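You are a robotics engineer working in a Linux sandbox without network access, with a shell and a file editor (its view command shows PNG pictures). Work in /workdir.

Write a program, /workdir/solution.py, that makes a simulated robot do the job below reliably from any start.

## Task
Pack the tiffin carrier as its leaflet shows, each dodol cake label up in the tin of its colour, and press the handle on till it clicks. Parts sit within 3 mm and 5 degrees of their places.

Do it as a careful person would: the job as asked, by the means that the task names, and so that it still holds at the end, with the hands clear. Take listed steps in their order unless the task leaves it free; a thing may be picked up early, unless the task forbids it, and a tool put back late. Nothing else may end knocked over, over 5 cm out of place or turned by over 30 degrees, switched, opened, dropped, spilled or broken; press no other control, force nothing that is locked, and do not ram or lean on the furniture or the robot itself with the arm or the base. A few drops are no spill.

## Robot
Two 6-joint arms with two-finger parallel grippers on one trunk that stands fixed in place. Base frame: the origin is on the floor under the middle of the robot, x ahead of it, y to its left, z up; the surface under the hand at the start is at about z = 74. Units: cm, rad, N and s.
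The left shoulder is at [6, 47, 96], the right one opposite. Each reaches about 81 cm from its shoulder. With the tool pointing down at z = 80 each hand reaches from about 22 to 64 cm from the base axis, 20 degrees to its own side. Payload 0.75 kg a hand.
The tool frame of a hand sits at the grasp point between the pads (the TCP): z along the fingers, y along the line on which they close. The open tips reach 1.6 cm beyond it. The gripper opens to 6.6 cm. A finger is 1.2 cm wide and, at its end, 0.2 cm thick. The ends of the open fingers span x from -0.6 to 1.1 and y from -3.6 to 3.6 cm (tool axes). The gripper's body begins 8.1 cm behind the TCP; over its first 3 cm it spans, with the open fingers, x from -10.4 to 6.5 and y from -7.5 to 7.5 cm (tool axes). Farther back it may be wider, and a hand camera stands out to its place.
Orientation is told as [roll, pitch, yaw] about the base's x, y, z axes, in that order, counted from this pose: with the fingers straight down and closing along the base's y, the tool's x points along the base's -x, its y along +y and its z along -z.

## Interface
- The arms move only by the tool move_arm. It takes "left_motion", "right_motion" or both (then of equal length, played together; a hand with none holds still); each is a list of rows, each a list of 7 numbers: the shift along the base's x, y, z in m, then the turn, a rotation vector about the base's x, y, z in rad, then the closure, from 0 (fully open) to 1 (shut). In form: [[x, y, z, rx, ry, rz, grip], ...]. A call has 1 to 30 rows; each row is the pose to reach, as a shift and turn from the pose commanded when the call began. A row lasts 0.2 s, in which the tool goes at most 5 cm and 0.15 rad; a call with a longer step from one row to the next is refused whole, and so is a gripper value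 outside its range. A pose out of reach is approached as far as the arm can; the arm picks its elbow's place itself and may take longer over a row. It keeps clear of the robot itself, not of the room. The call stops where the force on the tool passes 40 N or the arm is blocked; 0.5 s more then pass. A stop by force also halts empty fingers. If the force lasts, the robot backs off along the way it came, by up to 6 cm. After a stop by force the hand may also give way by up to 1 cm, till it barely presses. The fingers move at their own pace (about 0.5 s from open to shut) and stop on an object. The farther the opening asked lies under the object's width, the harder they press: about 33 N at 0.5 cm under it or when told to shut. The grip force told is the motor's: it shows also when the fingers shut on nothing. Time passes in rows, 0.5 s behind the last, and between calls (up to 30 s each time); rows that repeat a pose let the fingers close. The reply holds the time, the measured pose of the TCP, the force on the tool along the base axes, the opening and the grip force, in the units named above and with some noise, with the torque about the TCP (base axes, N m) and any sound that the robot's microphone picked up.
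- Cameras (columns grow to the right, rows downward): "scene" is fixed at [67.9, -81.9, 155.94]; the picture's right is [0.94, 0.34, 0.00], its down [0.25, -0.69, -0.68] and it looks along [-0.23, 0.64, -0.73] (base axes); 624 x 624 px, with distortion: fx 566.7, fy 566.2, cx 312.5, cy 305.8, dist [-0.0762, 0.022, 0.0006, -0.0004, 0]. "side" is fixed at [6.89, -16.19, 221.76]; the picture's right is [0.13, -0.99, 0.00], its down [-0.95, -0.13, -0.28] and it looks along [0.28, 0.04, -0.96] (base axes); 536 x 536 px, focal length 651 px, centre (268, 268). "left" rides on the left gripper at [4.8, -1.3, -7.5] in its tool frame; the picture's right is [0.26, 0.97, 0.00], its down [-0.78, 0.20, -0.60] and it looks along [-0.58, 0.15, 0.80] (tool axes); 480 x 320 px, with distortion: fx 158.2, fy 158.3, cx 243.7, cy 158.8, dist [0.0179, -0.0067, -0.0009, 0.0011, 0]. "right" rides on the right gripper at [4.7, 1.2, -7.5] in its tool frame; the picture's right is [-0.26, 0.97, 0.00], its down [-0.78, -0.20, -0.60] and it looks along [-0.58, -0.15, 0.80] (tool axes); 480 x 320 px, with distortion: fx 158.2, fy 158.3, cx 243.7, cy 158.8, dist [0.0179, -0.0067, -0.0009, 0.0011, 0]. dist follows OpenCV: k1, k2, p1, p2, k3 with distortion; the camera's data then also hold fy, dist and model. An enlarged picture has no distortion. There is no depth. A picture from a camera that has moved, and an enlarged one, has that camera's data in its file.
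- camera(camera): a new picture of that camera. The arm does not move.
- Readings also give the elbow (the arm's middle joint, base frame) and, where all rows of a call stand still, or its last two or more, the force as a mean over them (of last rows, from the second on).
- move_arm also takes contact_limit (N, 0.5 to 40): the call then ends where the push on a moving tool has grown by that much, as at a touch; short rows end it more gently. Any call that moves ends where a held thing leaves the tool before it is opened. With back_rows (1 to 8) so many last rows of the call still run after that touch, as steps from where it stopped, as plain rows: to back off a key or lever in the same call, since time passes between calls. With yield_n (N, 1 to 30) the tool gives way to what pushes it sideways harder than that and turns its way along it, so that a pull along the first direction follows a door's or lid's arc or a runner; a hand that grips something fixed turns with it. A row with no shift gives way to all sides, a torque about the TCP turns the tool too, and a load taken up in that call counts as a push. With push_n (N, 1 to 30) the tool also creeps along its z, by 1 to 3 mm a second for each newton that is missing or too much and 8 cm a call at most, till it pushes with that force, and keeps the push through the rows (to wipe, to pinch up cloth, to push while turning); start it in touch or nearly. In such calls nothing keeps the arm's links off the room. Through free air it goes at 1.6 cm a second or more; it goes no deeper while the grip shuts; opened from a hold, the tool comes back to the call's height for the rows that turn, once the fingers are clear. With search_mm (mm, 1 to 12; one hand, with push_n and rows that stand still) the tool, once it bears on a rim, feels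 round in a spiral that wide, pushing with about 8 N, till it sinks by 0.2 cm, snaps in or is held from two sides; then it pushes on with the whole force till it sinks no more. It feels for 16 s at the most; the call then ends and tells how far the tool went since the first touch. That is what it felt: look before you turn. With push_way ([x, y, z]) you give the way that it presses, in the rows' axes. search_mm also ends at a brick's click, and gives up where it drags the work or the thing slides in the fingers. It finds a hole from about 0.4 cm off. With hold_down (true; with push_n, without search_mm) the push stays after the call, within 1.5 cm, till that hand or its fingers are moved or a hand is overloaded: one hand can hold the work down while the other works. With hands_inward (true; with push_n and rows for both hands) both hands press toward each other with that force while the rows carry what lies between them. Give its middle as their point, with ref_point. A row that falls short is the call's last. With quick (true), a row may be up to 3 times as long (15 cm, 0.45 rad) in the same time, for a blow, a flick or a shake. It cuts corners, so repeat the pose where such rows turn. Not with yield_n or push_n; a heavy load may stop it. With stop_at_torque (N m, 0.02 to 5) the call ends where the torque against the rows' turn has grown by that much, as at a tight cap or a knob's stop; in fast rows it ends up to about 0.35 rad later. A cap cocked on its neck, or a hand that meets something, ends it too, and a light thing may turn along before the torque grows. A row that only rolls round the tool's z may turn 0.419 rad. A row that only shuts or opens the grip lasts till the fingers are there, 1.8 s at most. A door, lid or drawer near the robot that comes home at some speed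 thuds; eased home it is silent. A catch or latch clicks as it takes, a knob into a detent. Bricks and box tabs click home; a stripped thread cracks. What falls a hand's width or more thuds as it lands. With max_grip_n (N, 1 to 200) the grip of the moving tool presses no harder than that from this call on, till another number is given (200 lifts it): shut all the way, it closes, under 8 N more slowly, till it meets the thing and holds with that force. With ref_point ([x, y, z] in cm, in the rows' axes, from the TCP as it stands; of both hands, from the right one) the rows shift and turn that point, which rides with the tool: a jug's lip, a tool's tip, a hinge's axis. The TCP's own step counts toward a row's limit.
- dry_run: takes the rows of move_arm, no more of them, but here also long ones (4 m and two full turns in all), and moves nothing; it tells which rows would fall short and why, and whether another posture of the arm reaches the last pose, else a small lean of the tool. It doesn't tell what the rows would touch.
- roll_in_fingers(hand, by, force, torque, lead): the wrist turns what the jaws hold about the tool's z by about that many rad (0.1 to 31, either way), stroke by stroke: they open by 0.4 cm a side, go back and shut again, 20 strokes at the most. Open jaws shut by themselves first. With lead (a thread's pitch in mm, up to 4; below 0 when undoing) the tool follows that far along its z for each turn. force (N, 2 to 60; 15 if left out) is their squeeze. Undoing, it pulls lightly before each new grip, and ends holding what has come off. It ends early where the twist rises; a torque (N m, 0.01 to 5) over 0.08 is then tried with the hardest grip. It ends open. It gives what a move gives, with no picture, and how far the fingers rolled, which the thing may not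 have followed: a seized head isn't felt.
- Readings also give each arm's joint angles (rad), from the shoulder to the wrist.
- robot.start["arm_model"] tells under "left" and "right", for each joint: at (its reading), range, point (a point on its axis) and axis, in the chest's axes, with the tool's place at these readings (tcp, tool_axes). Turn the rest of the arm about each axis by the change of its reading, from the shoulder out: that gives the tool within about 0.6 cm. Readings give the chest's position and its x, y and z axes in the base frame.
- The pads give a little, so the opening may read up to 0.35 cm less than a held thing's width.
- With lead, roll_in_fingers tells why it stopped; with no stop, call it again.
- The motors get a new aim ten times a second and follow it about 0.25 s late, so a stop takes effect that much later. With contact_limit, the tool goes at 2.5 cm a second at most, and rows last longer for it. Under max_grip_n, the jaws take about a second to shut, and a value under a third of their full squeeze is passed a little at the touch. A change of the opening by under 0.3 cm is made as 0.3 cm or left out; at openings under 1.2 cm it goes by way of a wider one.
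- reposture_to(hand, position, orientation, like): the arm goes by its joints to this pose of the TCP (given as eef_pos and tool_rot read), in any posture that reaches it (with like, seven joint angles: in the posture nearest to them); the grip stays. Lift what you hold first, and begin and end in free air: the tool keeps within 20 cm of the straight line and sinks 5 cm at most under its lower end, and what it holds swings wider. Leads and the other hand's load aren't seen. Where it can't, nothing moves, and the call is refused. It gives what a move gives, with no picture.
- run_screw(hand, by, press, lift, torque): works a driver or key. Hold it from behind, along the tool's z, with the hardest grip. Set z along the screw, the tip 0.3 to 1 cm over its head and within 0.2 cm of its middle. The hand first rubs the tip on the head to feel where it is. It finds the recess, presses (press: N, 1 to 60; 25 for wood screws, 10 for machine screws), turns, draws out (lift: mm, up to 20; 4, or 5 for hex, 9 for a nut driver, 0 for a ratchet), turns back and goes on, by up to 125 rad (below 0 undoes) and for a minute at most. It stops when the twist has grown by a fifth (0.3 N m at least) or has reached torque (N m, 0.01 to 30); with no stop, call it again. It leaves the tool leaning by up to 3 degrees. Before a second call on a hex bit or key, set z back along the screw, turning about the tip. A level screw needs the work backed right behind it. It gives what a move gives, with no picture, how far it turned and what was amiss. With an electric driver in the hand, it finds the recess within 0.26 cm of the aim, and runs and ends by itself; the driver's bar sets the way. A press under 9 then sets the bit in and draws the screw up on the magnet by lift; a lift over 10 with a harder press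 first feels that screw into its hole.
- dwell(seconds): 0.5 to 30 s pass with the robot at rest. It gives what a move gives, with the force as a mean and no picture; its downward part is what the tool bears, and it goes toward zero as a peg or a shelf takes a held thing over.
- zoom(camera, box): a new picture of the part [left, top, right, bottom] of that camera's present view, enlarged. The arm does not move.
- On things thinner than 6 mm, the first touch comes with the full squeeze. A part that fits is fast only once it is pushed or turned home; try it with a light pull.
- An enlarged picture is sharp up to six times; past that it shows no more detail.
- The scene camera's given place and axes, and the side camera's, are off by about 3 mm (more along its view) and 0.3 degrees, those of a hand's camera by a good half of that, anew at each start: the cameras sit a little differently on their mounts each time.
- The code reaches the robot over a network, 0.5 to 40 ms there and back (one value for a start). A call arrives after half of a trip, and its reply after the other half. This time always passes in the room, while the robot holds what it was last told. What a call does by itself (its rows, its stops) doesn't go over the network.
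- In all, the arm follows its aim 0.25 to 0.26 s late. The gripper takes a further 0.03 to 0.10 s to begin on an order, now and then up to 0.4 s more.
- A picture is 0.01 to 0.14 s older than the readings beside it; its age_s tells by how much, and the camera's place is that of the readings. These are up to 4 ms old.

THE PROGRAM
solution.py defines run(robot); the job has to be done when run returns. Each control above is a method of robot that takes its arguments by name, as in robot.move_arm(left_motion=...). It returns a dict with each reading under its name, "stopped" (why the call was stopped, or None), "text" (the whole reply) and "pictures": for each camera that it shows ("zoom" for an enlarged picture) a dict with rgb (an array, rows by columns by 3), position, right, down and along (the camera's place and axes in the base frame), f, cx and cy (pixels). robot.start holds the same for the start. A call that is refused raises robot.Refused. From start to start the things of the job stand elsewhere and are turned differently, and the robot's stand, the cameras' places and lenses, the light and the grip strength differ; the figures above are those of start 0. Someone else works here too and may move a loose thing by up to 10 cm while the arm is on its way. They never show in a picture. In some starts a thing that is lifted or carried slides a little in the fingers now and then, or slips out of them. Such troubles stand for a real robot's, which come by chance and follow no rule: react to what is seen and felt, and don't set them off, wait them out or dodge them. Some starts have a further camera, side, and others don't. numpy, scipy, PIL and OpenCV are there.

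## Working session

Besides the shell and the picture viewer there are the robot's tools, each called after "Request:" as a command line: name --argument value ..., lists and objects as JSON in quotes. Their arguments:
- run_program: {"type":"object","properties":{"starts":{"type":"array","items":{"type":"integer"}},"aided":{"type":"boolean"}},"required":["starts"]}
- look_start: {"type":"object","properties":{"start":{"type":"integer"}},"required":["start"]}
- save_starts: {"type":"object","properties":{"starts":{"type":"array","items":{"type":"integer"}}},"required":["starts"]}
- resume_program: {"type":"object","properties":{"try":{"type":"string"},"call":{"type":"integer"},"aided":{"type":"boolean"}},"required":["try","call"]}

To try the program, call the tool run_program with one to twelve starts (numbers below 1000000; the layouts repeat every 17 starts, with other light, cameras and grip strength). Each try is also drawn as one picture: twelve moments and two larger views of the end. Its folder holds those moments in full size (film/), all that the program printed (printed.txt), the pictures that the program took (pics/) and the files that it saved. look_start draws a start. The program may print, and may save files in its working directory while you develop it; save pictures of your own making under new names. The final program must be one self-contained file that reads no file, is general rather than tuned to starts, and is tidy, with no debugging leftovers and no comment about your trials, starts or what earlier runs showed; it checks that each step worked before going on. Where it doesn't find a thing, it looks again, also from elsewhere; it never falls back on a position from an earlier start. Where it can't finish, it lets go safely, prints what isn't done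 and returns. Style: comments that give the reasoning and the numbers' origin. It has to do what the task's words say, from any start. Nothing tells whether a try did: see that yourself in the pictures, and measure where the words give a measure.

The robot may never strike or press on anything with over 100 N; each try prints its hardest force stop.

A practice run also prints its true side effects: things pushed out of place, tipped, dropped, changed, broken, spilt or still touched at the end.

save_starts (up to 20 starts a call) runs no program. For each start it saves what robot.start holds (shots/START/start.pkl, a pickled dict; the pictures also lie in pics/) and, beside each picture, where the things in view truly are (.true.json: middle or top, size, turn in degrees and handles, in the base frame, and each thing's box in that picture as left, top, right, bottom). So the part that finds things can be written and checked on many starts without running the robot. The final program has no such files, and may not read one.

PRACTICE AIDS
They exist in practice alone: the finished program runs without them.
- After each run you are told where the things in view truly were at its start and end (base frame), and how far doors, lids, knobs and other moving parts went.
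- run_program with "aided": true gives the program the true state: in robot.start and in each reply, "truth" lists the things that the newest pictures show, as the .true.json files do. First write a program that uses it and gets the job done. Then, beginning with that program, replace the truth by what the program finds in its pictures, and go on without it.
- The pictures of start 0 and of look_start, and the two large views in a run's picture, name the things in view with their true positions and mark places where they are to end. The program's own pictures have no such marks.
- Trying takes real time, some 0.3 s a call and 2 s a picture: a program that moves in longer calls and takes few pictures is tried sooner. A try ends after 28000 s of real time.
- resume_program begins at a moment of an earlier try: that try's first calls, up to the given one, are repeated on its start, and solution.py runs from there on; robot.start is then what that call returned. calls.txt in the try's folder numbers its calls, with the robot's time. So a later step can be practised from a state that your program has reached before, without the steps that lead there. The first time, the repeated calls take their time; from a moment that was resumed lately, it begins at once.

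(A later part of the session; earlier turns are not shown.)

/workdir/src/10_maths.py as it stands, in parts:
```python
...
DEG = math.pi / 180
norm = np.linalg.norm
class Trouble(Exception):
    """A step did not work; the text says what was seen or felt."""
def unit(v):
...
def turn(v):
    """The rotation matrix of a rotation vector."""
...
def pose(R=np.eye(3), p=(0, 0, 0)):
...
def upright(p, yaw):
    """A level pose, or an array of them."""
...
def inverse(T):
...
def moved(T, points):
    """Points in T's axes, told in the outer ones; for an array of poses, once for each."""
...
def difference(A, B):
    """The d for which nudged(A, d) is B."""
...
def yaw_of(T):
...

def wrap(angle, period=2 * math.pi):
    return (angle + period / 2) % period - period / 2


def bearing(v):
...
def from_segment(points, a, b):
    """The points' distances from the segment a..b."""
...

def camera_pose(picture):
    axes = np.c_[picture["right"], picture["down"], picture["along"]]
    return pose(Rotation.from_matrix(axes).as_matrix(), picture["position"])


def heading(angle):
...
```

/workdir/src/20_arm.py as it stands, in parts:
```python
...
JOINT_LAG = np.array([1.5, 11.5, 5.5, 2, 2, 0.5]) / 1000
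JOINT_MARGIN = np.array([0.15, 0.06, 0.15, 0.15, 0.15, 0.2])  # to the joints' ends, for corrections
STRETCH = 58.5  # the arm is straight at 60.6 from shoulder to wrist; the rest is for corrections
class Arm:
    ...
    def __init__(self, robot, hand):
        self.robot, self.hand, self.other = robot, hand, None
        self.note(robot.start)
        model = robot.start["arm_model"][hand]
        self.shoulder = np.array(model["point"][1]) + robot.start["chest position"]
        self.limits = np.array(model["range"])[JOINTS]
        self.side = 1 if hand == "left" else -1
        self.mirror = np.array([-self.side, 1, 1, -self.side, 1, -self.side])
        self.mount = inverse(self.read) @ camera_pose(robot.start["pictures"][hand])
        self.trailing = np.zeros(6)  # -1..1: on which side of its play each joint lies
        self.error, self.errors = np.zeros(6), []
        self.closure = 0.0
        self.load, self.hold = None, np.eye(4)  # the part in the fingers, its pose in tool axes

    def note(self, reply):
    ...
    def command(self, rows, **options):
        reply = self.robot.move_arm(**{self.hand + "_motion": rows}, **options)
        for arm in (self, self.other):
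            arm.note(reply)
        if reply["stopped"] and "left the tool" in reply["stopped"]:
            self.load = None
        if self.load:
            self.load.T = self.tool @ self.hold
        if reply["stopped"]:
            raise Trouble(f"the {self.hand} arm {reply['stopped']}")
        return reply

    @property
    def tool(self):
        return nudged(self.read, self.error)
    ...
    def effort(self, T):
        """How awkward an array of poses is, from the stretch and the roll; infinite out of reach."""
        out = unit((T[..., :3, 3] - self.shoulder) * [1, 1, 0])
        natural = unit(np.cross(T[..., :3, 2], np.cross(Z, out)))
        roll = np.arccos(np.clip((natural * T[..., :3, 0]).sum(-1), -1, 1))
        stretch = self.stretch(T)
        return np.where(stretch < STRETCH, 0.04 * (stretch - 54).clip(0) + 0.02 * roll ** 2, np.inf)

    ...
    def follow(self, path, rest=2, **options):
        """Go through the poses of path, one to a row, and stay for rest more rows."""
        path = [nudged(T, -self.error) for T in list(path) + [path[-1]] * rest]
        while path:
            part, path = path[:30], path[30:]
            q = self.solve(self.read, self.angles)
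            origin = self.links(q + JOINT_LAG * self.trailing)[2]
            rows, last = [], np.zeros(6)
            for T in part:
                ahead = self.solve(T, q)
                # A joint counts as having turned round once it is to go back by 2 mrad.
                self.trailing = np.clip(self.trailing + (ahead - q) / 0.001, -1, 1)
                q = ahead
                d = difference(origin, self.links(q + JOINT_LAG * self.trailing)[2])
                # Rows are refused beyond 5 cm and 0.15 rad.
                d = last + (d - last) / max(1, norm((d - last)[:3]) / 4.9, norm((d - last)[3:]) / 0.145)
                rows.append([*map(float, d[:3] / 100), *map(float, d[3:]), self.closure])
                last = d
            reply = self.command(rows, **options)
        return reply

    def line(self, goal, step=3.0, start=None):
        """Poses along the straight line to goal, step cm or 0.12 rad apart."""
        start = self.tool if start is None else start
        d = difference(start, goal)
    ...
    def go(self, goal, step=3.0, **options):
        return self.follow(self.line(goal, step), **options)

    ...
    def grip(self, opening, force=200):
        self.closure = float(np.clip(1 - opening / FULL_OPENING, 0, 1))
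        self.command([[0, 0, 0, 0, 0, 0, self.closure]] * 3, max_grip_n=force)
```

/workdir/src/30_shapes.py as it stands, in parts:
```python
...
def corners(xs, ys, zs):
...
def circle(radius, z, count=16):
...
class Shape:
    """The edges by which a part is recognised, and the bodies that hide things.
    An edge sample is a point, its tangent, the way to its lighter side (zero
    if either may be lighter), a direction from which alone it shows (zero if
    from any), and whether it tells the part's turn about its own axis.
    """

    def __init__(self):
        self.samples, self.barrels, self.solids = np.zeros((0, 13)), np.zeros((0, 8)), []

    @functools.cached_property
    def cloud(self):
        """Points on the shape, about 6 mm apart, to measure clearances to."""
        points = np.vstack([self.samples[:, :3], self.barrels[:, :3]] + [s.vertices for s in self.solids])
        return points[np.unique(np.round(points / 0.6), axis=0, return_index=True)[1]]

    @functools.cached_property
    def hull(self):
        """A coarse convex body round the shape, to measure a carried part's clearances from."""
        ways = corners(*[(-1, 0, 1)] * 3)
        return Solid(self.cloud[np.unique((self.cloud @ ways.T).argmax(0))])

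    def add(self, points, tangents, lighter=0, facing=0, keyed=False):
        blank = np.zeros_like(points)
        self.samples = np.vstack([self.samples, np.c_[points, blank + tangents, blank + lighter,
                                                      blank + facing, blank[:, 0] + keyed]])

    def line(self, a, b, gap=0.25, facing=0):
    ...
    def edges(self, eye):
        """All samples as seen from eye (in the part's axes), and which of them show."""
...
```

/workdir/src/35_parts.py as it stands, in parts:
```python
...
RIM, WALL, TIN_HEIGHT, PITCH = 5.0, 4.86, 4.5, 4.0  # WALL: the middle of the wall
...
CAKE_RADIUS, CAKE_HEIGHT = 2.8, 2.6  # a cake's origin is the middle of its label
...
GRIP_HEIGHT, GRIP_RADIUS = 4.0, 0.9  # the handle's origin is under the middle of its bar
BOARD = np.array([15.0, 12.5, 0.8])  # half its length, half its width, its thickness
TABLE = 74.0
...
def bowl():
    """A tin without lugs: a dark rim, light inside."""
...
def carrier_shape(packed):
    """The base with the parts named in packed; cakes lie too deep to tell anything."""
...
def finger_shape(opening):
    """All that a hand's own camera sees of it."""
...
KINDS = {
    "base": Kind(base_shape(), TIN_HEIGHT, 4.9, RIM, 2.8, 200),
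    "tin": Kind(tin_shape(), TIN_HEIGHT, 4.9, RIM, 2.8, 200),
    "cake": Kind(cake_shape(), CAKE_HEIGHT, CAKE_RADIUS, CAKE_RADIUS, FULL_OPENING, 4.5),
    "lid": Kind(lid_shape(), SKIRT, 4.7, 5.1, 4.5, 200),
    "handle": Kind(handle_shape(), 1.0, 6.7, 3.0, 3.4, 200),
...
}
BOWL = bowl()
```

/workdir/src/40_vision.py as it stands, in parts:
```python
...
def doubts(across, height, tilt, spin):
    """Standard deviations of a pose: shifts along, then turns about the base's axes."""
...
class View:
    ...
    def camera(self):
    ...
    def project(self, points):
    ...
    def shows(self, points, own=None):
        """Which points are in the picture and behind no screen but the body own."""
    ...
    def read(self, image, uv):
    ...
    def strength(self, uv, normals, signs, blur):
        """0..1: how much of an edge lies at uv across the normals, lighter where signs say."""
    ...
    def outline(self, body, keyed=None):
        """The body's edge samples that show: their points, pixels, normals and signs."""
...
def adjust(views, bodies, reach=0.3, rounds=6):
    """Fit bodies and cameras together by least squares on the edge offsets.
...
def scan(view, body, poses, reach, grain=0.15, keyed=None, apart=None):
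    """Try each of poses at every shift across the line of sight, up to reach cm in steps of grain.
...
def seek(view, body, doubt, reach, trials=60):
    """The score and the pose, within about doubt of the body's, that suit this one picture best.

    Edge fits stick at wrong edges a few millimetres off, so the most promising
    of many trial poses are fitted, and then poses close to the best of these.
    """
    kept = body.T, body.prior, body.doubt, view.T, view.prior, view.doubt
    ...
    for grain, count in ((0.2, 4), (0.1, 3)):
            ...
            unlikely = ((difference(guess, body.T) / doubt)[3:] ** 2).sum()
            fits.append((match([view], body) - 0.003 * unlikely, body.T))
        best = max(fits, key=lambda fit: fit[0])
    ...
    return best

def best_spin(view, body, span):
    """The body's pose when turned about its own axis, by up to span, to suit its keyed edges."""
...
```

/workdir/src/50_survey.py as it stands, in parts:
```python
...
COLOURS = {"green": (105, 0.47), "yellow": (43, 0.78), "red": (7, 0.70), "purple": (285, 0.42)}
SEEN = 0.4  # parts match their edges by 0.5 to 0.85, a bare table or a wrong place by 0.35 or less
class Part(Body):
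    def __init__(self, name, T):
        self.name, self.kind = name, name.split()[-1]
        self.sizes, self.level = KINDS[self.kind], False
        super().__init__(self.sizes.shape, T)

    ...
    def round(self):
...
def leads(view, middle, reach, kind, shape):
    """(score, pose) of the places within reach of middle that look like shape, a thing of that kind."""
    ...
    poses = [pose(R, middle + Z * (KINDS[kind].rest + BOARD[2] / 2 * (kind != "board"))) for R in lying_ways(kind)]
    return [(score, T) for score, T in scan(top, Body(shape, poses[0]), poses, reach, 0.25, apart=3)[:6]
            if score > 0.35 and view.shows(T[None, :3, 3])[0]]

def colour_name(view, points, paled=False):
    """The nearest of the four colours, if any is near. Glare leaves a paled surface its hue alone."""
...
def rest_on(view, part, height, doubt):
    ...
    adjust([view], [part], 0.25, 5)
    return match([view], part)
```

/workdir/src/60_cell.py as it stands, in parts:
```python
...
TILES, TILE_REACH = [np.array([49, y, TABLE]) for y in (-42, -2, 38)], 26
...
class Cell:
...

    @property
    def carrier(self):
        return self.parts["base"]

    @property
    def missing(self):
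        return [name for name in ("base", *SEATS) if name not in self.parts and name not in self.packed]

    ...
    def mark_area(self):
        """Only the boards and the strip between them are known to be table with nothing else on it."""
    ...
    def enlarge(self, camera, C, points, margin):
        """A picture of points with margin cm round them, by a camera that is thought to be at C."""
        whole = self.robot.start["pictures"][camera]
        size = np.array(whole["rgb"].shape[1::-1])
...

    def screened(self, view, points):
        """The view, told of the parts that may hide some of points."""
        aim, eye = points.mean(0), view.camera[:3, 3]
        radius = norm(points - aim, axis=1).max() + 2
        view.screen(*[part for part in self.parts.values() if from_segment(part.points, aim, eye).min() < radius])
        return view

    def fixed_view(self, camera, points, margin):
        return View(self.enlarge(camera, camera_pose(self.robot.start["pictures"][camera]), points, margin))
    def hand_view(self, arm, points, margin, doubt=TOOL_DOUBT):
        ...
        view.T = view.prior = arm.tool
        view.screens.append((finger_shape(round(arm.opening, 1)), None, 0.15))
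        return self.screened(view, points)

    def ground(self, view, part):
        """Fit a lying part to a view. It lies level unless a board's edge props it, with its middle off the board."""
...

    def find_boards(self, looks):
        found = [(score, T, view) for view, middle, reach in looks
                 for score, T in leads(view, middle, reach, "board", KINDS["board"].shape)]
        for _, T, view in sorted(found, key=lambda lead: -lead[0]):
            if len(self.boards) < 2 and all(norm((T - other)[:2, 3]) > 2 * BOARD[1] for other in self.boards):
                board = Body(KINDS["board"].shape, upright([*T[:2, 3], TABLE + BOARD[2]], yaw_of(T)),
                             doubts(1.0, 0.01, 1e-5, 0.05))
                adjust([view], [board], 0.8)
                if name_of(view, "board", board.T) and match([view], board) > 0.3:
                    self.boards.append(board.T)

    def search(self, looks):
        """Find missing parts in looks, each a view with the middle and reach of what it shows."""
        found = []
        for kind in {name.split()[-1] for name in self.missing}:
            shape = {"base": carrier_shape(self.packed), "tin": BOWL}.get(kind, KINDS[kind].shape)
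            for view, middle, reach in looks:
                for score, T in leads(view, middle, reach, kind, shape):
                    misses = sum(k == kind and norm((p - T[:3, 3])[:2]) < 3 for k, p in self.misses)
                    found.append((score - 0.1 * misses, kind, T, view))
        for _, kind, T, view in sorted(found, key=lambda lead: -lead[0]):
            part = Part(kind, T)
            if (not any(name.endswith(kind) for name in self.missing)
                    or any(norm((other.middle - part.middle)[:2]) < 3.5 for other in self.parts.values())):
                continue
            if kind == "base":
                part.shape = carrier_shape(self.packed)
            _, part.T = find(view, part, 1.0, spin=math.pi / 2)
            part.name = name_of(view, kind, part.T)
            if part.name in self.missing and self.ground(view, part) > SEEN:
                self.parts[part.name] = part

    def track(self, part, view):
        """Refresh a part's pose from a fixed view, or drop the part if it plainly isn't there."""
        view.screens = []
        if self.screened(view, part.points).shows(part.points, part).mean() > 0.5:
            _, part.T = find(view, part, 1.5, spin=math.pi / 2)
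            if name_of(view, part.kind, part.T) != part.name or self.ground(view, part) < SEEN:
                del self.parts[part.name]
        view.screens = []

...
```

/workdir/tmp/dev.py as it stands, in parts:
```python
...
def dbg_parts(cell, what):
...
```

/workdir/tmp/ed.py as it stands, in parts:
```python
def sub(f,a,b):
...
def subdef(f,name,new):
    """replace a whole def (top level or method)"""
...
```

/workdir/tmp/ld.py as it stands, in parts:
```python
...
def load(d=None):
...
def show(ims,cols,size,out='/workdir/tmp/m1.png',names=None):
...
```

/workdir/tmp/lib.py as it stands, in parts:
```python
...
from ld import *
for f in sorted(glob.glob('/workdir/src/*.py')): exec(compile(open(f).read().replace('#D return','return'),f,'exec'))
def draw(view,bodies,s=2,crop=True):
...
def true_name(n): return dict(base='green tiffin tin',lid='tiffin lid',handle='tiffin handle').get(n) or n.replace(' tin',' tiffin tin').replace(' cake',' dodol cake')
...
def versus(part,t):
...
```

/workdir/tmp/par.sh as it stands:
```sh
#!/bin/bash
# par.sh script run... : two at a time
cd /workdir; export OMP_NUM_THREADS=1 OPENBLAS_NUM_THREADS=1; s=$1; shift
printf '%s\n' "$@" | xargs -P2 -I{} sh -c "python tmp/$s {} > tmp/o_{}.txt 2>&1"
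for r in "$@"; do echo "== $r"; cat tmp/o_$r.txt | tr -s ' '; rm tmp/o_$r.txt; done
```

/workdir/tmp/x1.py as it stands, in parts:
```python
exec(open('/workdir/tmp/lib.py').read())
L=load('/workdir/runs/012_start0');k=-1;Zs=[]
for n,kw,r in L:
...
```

```bash
cd /workdir; cp -r src tmp/src_012; cat > tmp/e1.py <<'E'
from ed import *
# ---- arm
sub(20,'JOINT_MARGIN = np.array([0.15, 0.06, 0.15, 0.15, 0.15, 0.2])','JOINT_MARGIN = np.array([0.15, 0.06, 0.15, 0.15, 0.15, 0.35])')
sub(20,'natural = unit(np.cross(T[..., :3, 2], np.cross(Z, out)))','natural = unit(np.cross(np.cross(Z, out), T[..., :3, 2]))  # the tool\'s x in the middle of its roll')
sub(20,'''        self.closure = 0.0
''','''        self.closure, self.clicks = 0.0, 0
''')
sub(20,'''            arm.note(reply)
        if reply["stopped"] and''','''            arm.note(reply)
        self.clicks += any(sound in str(reply.get("heard")) for sound in ("click", "snap"))
        if reply["stopped"] and''')
sub(20,'''            reply = self.command(rows, **options)
        return reply
''','''            self.command(rows, **options)
            # The tool comes to rest up to 1.5 cm off its command; a push moves it by design.
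            short = difference(self.read, part[-1])
            if not options and max(norm(short[:3]) / 4, norm(short[3:]) / 0.35) > 1:
                raise Trouble(f"the {self.hand} arm fell {norm(short[:3]):.0f} cm short")
''')
sub(20,'''        return reply

    @property
    def tool''','''
    @property
    def tool''')
sub(20,'        return self.follow(self.line(goal, step), **options)','        self.follow(self.line(goal, step), **options)')
sub(20,'''max_grip_n=force)

''','''max_grip_n=force)''')
# ---- shapes
sub(30,'''    def add(self, points''','''    @functools.cached_property
    def plain(self):
        """What of the shape looks the same at any turn about its axis."""
        shape = Shape()
        shape.samples, shape.barrels = self.samples[self.samples[:, 12] == 0], self.barrels
        shape.solids = [solid for solid in self.solids if isinstance(solid, Wall)]
        return shape

    def add(self, points''')
sub(35,'BOWL = bowl()\n','')
sub(10,'''def wrap(angle''','''def spin_between(A, B):
    """The turn about A's own axis that brings it nearest to B."""
    return yaw_of(inverse(A) @ B)


def spun(T, angle):
    return T @ pose(turn(Z * angle))


def wrap(angle''')
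sub(10,'''def camera_pose''','''def crossing(a, p, b, q):
    """The point of the line from a through p that comes nearest to the line from b through q."""
    return a + (p - a) * np.linalg.lstsq(np.c_[p - a, b - q], b - a, rcond=None)[0][0]


def camera_pose''')
# ---- vision
subdef(40,'screen','''
    def behind(self, bodies):
        """The same view, told of bodies that may hide things in it."""
        view = copy.copy(self)
        view.screens = self.screens + [(body.shape, body, 0.08) for body in bodies]
        return view
''')
subdef(40,'colour','''
    def colour(self, points, own):
        """Hue (degrees), saturation and value of the median colour at those points of the body own that show."""
        points = moved(own.T, points)
        seen = self.shows(points, own)
        rgb = np.median(self.read(self.rgb, self.project(points[seen] if seen.any() else points)), 0) / 255
        return cv2.cvtColor(np.float32([[rgb]]), cv2.COLOR_RGB2HSV)[0, 0]
''')
subdef(40,'match','''
def strengths(view, body):
    _, uv, normals, signs = view.outline(body)
    return view.strength(uv, normals, signs, 1.0) if len(uv) else np.zeros(0)


def match(view, body):
    """0..1: the mean edge strength under the body's outline; little if little of it shows."""
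    found = strengths(view, body)
    return found.sum() / (len(found) + 10)
''')
sub(40,'match([view], body) - 0.003','match(view, body) - 0.003')
subdef(40,'best_spin','''
def spins(view, body, span, count):
    """Turns of the body about its own axis, up to span and 8 degrees apart, that best suit its keyed edges."""
    start, found = body.T, []
    for _, T in scan(view, body, [spun(start, a) for a in np.arange(-span, span, 2 * DEG)], 0.4, 0.1, keyed=True):
        angle = spin_between(start, T)
        if all(abs(wrap(angle - other, math.pi)) > 8 * DEG for other in found):
            found.append(angle)
    return found[:count]
''')
# ---- survey
sub(50,'''        self.sizes, self.level = KINDS[self.kind], False
''','''        self.sizes = KINDS[self.kind]
        self.level = False  # known to lie flat
        self.sighted = False  # a hand's camera has told its turn
        self.surveyed = False  # the scene camera has shown it
''')
sub(50,'''    @property
    def points(self):''','''    @property
    def keyed(self):
        """Whether it is round but for its lugs or straps."""
        return self.kind in ("tin", "base")

    @property
    def points(self):''')
sub(50,'reach, 0.25, apart=3)[:6]','reach, 0.25, apart=3)')
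subdef(50,'colour_name','''
def colour_name(colour, paled=False):
    """The nearest of the four colours, if any is near. Glare leaves a paled surface its hue alone."""
    hue, saturation, _ = colour
    apart = {name: norm((s if paled else saturation) * heading(hue * DEG) - s * heading(h * DEG))
             for name, (h, s) in COLOURS.items()}
    name = min(apart, key=apart.get)
    return name if apart[name] < 0.4 and saturation > 0.15 else None
''')
subdef(50,'wooden','''
def wooden(colour, hue):
    return abs(wrap(colour[0] - hue, 360)) < 20 and colour[1] > 0.2
''')
subdef(50,'name_of','''
def name_of(view, part):
    """What the colours make of a part of this kind and pose; None if they don't suit the kind."""
    def at(points):
        return view.colour(points, part)

    front = heading(bearing(moved(inverse(part.T), view.camera[:3, 3])) + np.linspace(-0.9, 0.9, 21))
    if part.keyed:
        colour = colour_name(at(RIM * front - 1.2 * Z))
        if part.kind == "base":
            return "base" if colour == "green" else None
        return colour and colour + " tin"
    if part.kind == "cake":
        colour = colour_name(at(circle(2.0, 0)), True) or colour_name(at(CAKE_RADIUS * front - 0.7 * Z), True)
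        white_label = at(circle(1.1, 0))[1] < 0.35
        return colour + " cake" if colour and white_label else None
    if part.kind == "lid":
        knob, disc = at(circle(0.5, 1.9)), at(circle(3.8, 0.3))
        return "lid" if knob[2] < 0.8 * disc[2] and disc[1] < 0.3 else None
    if part.kind == "board":
        return "board" if wooden(at(circle(9, 0, 32)), 35) else None
    return "handle" if wooden(at(np.outer(np.linspace(-3, 3, 13), X) + GRIP_HEIGHT * Z), 22) else None
''')
subdef(50,'find','''
def find(view, part, reach, angle=0.07, spin=0):
    """Seek part within reach of where it is thought to be: the score and the pose in this view.

    With spin, the turn of a tin or the base may be that far off. It is then also sought
    without its lugs or straps, and the likeliest turns are tried on that place.
    """
    fits = [seek(view, part, part.doubts(0.3, angle), reach)]
    if not (spin and part.keyed):
        return fits[0]
    start, shape, part.shape = part.T, part.shape, part.shape.plain
    _, plain = seek(view, part, doubts(0.3, 0.3, angle, 1e-5), reach)
    part.T, part.shape = plain, shape
    for turned in spins(view, part, spin, 3):
        part.T = spun(plain, turned)
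        fits.append(seek(view, part, part.doubts(0.15, 0.03), 0.4, 12))
    # By its mean strength, a turn that hides the lugs would look best. So the edges' strength is
    # summed as far as it exceeds that of chance, and a turn costs up to 4 edge samples.
    merits = []
    for _, part.T in fits:
        merits.append((strengths(view, part) - 0.25).sum() - 4 * min(abs(spin_between(start, part.T)) / 0.3, 1))
    part.T = start
    return fits[np.argmax(merits)]
''')
sub(50,'return match([view], part)','return match(view, part)')
E
cd tmp; python e1.py; cd ..; python - <<'E'
import re
s=open('/workdir/src/60_cell.py').read()
a=s.index('    def screened(');b=s.index('    def fixed_view(')
s=s[:a]+'''    def screened(self, view, points):
        """The view, told of the parts that may hide some of points."""
        aim, eye = points.mean(0), view.camera[:3, 3]
        radius = norm(points - aim, axis=1).max() + 2
        return view.behind(part for part in self.parts.values() if from_segment(part.points, aim, eye).min() < radius)

'''+s[b:]
s=s.replace('''        view.screens.append((finger_shape(round(arm.opening, 1)), None, 0.15))
        return self.screened(view, points)
''','''        view.screens.append((finger_shape(round(arm.opening, 1)), None, 0.15))
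        return view
''')
a=s.index('    def find_boards(')
s=s[:a]+'''    def find_boards(self, looks):
        found = [(score, T, view) for view, middle, reach in looks
                 for score, T in leads(view, middle, reach, "board", KINDS["board"].shape)[:6]]
        for _, T, view in sorted(found, key=lambda lead: -lead[0]):
            if len(self.boards) < 2 and all(norm((T - other)[:2, 3]) > 2 * BOARD[1] for other in self.boards):
                board = Part("board", upright([*T[:2, 3], TABLE + BOARD[2]], yaw_of(T)))
                board.doubt = doubts(1.0, 0.01, 1e-5, 0.05)
                adjust([view], [board], 0.8)
                if name_of(view, board) and match(view, board) > 0.3:
                    self.boards.append(board.T)

    def vacant(self, part):
        """Whether part lies clear of all known parts, give or take 2.5 cm."""
        return all(norm((moved(part.T, part.discs)[:, None] - moved(other.T, other.discs))[..., :2], axis=-1).min()
                   > part.sizes.span + other.sizes.span - 2.5 for other in self.parts.values())

    def examine(self, view, part, reach):
        """Fit a lying part to a view. Gives the name that its colours suggest, and its score."""
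        view = self.screened(view, part.points)
        _, part.T = find(view, part, reach, spin=0 if part.sighted else math.pi / 2)
        score = self.ground(view, part)
        return name_of(view, part), score * min(1, 2.5 * view.shows(part.points, part).mean())

    def search(self, looks):
        """Find missing parts in looks, each a view with the middle and reach of what it shows.

        Large things come first: their edges mimic the small ones, and are screened off once known.
        """
        for kind in ("base", "tin", "lid", "cake", "handle"):
            if not any(name.endswith(kind) for name in self.missing):
                continue
            shape, found = carrier_shape(self.packed) if kind == "base" else KINDS[kind].shape, []
            for view, middle, reach in looks:
                leading = [Part(kind, T) for _, T in
                           leads(view, middle, reach, kind, shape.plain if kind == "tin" else shape)]
                for part in [part for part in leading if self.vacant(part)][:6]:
                    part.shape = shape
                    part.name, score = self.examine(view, part, 1.0)
                    misses = sum(k == kind and norm((p - part.middle)[:2]) < 3 for k, p in self.misses)
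                    found.append((score - 0.1 * misses, part))
            for score, part in sorted(found, key=lambda lead: -lead[0]):
                #D dbg_lead(part, score)
                if score > SEEN and part.name in self.missing and self.vacant(part):
                    self.parts[part.name] = part

    def track(self, part, view):
        """Refresh a part's pose from the scene camera's view; False if it should show there but doesn't."""
        before, level = part.T, part.level
        if self.screened(view, part.points).shows(part.points, part).mean() < 0.6:
            return True
        name, score = self.examine(view, part, 1.5)
        #D dbg_track(part, name, score)
        if name != part.name or score < SEEN:
            part.T, part.level = before, level
            return False
        if part.keyed and part.sighted:  # the hands' cameras tell its turn better
            part.T = spun(part.T, spin_between(part.T, before))
        part.surveyed = True
        return True

    def tiles(self, camera):
        return [(self.fixed_view(camera, middle[None], TILE_REACH + 1), middle, TILE_REACH) for middle in TILES]

    def survey(self):
        """With both arms parked: see that each part is where it was, and find those that aren't."""
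        looks = self.tiles("scene")
        if len(self.boards) < 2:
            self.find_boards(looks)
        unseen = [self.parts.pop(part.name) for part in list(self.parts.values())
                  if not self.track(part, min(looks, key=lambda look: norm(look[1] - part.middle))[0])]
        self.search(looks)
        for part in unseen:  # this camera's word alone counts only against parts that it showed before
            if not part.surveyed:
                self.parts.setdefault(part.name, part)
        if self.missing or len(self.boards) < 2:
            if "side" in self.robot.start["pictures"]:
                looks = self.tiles("side")
                self.find_boards(looks)
                self.search(looks)
        if self.boards or self.parts:
            self.mark_area()
        #D dbg_parts(self, "survey")

    def inspect(self, part):
        """A picture of this part alone tells its tilt far better than the survey."""
        if not self.track(part, self.fixed_view("scene", part.points, 2.5)) and part.surveyed:
            part.surveyed = False
            raise Trouble(f"the {part.name} is not where the survey showed it")
'''
open('/workdir/src/60_cell.py','w').write(s)
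E
cat >> tmp/lib.py <<'E'
def dbg_lead(*a): pass
E
cat > tmp/hs.py <<'E'
# hs.py RUN [every] : replays the surveys of a try from scratch
exec(open('/workdir/tmp/lib.py').read().replace(".replace('#D return','return')",".replace('#D return','return').replace('#D dbg_lead','dbg_lead')"));import time
L=load('/workdir/runs/'+sys.argv[1]);Zs=[];k=-1;S=0;t0=time.time();E={};SC={}
def dbg_lead(p,s):
    if p.name in c.missing or p.name in c.parts:
        t=kw['truth'][true_name(p.name)];SC.setdefault((p.kind,bool(norm(versus(p,t)[0][:2])<2.5)),[]).append(s)
class RB:
    start=L[0][2];q=[]
    def zoom(s,**kw): return dict(pictures=dict(zoom=s.q.pop(0)))
for n,kw,r in L:
    if n!='tag': k+=1
    if n=='zoom' and kw['camera']=='scene' : Zs.append((k,kw['box'],r['pictures']['zoom']))
    if n=='tag' and kw['name']=='survey':
        S+=1
        if S==1: boxes=[z[1] for z in Zs[:3]]
        if S%int(sys.argv[2] if len(sys.argv)>2 else 2)!=1: continue
        c=Cell(RB());c.packed=kw['packed'];RB.q=[[z[2] for z in Zs if z[1]==b][-1] for b in boxes]
        c.boards=list(kw['boards']);c.search(c.tiles('scene'))
        bad=[]
        for m,p in c.parts.items():
            e,t,y=versus(p,kw['truth'][true_name(m)]);E.setdefault(p.kind,[]).append([norm(e),abs(t),abs(y)])
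            if norm(e)>1.6 or abs(t)>9 or abs(y)>10: bad.append('%s %s t%.0f y%.0f'%(m,e.round(1),t,y))
        if bad or c.missing: print(k,c.missing,bad)
print({m:np.median(v,0).round(1).tolist() for m,v in E.items()},S,'%ds'%(time.time()-t0))
print({k[0]+'+-'[not k[1]]:np.round(np.sort(v)[:2] if k[1] else np.sort(v)[-2:],2).tolist() for k,v in sorted(SC.items())})
E
timeout 560 tmp/par.sh hs.py 012_start0 012_start16 010_start16 009_start2
```

```text
== 012_start0
{'base': [0.4, 0.0, 0.6], 'tin': [0.6, 0.4, 0.2], 'lid': [0.4, 0.1, 0.0], 'cake': [0.4, 0.0, 0.0], 'handle': [0.4, 0.0, 0.5]} 16 76s
{'base+': [0.63, 0.63], 'cake+': [0.43, 0.43], 'handle-': [0.46, 0.46], 'handle+': [0.4, 0.43], 'lid+': [0.82, 0.82], 'tin+': [0.66, 0.67]}
== 012_start16
{'base': [0.7, 0.0, 0.5], 'tin': [0.7, 0.3, 0.6], 'lid': [0.7, 0.0, 0.0], 'cake': [0.8, 0.0, 0.0], 'handle': [0.8, 1.2, 0.0]} 5 25s
{'base+': [0.61, 0.62], 'cake+': [0.48, 0.48], 'handle-': [0.36, 0.38], 'handle+': [0.56, 0.56], 'lid+': [0.83, 0.83], 'tin-': [0.38, 0.4], 'tin+': [0.61, 0.61]}
== 010_start16
{'base': [0.7, 0.0, 0.5], 'tin': [0.7, 0.3, 0.6], 'lid': [0.7, 0.0, 0.0], 'cake': [0.8, 0.0, 0.0], 'handle': [0.8, 1.2, 0.0]} 6 22s
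{'base+': [0.58, 0.61], 'cake+': [0.47, 0.48], 'handle-': [0.36, 0.41], 'handle+': [0.56, 0.56], 'lid+': [0.83, 0.83], 'tin-': [0.37, 0.4], 'tin+': [0.61, 0.62]}
== 009_start2
{'base': [1.3, 0.0, 1.0], 'tin': [1.4, 0.0, 0.6], 'lid': [0.9, 0.6, 0.0], 'cake': [0.9, 0.0, 0.0], 'handle': [1.0, 0.0, 0.1]} 4 21s
{'base+': [0.61, 0.61], 'cake+': [0.56, 0.57], 'handle-': [0.42, 0.45], 'handle+': [0.36, 0.38], 'lid-': [0.32], 'lid+': [0.85, 0.86], 'tin+': [0.43, 0.66]}
```

```bash
cd /workdir; cat > tmp/hh.py <<'E'
exec(open('/workdir/tmp/lib.py').read())
L=load('/workdir/runs/'+sys.argv[1]);Zs=[];k=-1;S=0;seen=[]
class RB:
    start=L[0][2];q=[]
    def zoom(s,**kw): return dict(pictures=dict(zoom=s.q.pop(0)))
for n,kw,r in L:
    if n!='tag': k+=1
    if n=='zoom' and kw['camera']=='scene' : Zs.append((k,kw['box'],r['pictures']['zoom']))
    if n=='tag' and kw['name']=='survey':
        S+=1
        if S==1: boxes=[z[1] for z in Zs[:3]]
        if S%3!=1 or true_name('handle') not in kw['truth']: continue
        c=Cell(RB());c.packed=kw['packed'];RB.q=[[z[2] for z in Zs if z[1]==b][-1] for b in boxes]
        c.boards=list(kw['boards']);c.parts={n:Part(n,T) for n,T in kw['parts'].items() if n!='handle'};c.carrier.shape=carrier_shape(c.packed)
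        for view,m,reach in c.tiles('scene'):
            for p in [p for p in [Part('handle',T) for _,T in leads(view,m,reach,'handle',KINDS['handle'].shape)] if c.vacant(p)][:6]:
                nm,s=c.examine(view,p,1.0);ok=norm(versus(p,kw['truth'][true_name('handle')])[0][:2])<2.5
                if (s>.33 or ok) and not any(norm(p.middle-q)<2 for q in seen):
                    seen.append(p.middle);line=np.outer(np.linspace(-3,3,13),X);v=c.screened(view,p.points)
                    f=lambda P:'%3d %.2f %.2f'%tuple(v.colour(P,p))
                    ends=corners([-5.9,-5.5,5.5,5.9],[.9*np.sign(p.T[2,1])],[.3,.7,1.1])
                    print('+' if ok else '-',k,'%.2f'%s,'grip',f(line+4*Z),'bar',f(line*1.5+.2*Z),'ends',f(ends),'gap',f(line+1.9*Z-Y*np.sign(p.T[2,1])),p.middle[:2].round())
E
timeout 560 tmp/par.sh hh.py 012_start0 012_start11 012_start16 009_start2 008_start6 008_start9 008_start10 008_start12 2>&1 | cut -c1-150
```

```text
== 012_start0
+ 5 0.61 grip 21 0.49 0.66 bar 33 0.29 0.37 ends 223 0.02 0.87 gap 25 0.23 0.45 [ 35. -19.]
- 5 0.43 grip 33 0.24 0.69 bar 32 0.28 0.57 ends 33 0.25 0.66 gap 33 0.25 0.67 [ 30. -31.]
- 5 0.36 grip 31 0.22 0.53 bar 29 0.33 0.37 ends 32 0.24 0.50 gap 32 0.24 0.68 [ 45. -19.]
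- 5 0.34 grip 42 0.13 0.92 bar 36 0.05 0.93 ends 38 0.04 0.97 gap 41 0.04 0.99 [74. -6.]
- 5 0.34 grip 31 0.22 0.48 bar 22 0.24 0.54 ends 33 0.05 0.69 gap 42 0.12 0.82 [ 72. -24.]
- 5 0.34 grip 30 0.21 0.47 bar 39 0.05 0.69 ends 9 0.37 0.47 gap 54 0.03 1.00 [ 72. -15.]
- 5 0.33 grip 41 0.15 0.83 bar 38 0.05 0.86 ends 44 0.14 0.81 gap 42 0.14 0.82 [ 74. -18.]
- 5 0.40 grip 217 0.76 0.33 bar 217 0.50 0.69 ends 215 0.63 0.40 gap 213 0.79 0.16 [59. 62.]
- 116 0.35 grip 31 0.60 0.61 bar 34 0.05 0.80 ends 34 0.62 0.63 gap 33 0.60 0.66 [25. 61.]
- 116 0.39 grip 215 0.74 0.39 bar 216 0.55 0.72 ends 216 0.71 0.44 gap 216 0.78 0.22 [59. 60.]
- 256 0.35 grip 28 0.62 0.07 bar 31 0.26 0.59 ends 30 0.25 0.56 gap 29 0.25 0.57 [ 28. -23.]
- 256 0.37 grip 30 0.31 0.33 bar 30 0.27 0.41 ends 32 0.27 0.55 gap 31 0.25 0.53 [65. 14.]
- 442 0.36 grip 33 0.25 0.69 bar 33 0.25 0.69 ends 32 0.26 0.65 gap 30 0.25 0.55 [ 29. -29.]
== 012_start11
+ 5 0.55 grip 21 0.44 0.56 bar 33 0.45 0.45 ends 24 0.01 0.94 gap 23 0.44 0.66 [ 56. -24.]
- 5 0.44 grip 48 0.10 0.82 bar 59 0.01 0.93 ends 85 0.01 0.97 gap 56 0.01 0.98 [ 70. -15.]
- 5 0.35 grip 29 0.37 0.58 bar 130 0.00 0.93 ends 89 0.15 0.68 gap 120 0.00 0.97 [70. -4.]
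- 253 0.34 grip 32 0.40 0.90 bar 29 0.21 0.55 ends 32 0.44 0.63 gap 29 0.21 0.54 [32. 14.]
- 511 0.35 grip 17 0.00 0.98 bar 163 0.01 0.95 ends 150 0.00 0.99 gap 240 0.00 0.96 [70. -8.]
- 608 0.35 grip 50 0.01 0.99 bar 20 0.24 0.53 ends 118 0.01 0.90 gap 19 0.50 0.57 [73. -5.]
== 012_start16
+ 5 0.56 grip 23 0.57 0.63 bar 30 0.41 0.31 ends 31 0.16 0.84 gap 27 0.30 0.39 [ 62. -35.]
- 5 0.38 grip 30 0.41 0.76 bar 30 0.54 0.43 ends 41 0.36 0.66 gap 26 0.26 0.56 [27. 31.]
- 86 0.33 grip 34 0.20 0.82 bar 29 0.12 0.95 ends 47 0.18 0.60 gap 31 0.11 0.95 [ 70. -16.]
== 009_start2
+ 5 0.60 grip 21 0.48 0.61 bar 2 0.04 0.91 ends 355 0.04 0.91 gap 24 0.26 0.36 [ 42. -16.]
- 5 0.42 grip 26 0.29 0.47 bar 25 0.28 0.55 ends 23 0.30 0.48 gap 28 0.31 0.48 [ 33. -45.]
- 5 0.42 grip 26 0.30 0.53 bar 29 0.58 0.20 ends 25 0.30 0.49 gap 25 0.28 0.50 [ 32. -39.]
- 5 0.41 grip 28 0.24 0.47 bar 21 0.11 0.78 ends 25 0.11 0.82 gap 23 0.11 0.81 [ 76. -21.]
- 5 0.38 grip 28 0.32 0.58 bar 101 0.20 0.24 ends 28 0.49 0.19 gap 66 0.51 0.12 [ 30. -14.]
- 5 0.35 grip 28 0.31 0.59 bar 29 0.60 0.13 ends 39 0.72 0.24 gap 56 0.67 0.09 [ 30. -21.]
- 5 0.41 grip 31 0.65 0.36 bar 339 0.03 0.64 ends 25 0.35 0.34 gap 69 0.49 0.11 [29. 45.]
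- 5 0.34 grip 27 0.30 0.52 bar 26 0.42 0.21 ends 25 0.30 0.50 gap 26 0.30 0.52 [33. 23.]
- 85 0.38 grip 24 0.27 0.29 bar 21 0.58 0.37 ends 26 0.28 0.32 gap 16 0.43 0.46 [ 42. -18.]
- 85 0.42 grip 5 0.02 0.55 bar 85 0.19 0.23 ends 23 0.36 0.31 gap 71 0.52 0.11 [30. 43.]
- 85 0.35 grip 32 0.25 0.18 bar 24 0.22 0.14 ends 32 0.61 0.35 gap 34 0.66 0.39 [27. 32.]
- 85 0.43 grip 30 0.70 0.43 bar 21 0.09 0.63 ends 23 0.31 0.31 gap 30 0.66 0.41 [29. 57.]
- 85 0.39 grip 358 0.10 0.17 bar 317 0.05 0.17 ends 28 0.22 0.22 gap 317 0.06 0.26 [27. 35.]
== 008_start6
== 008_start9
== 008_start10
== 008_start12
```

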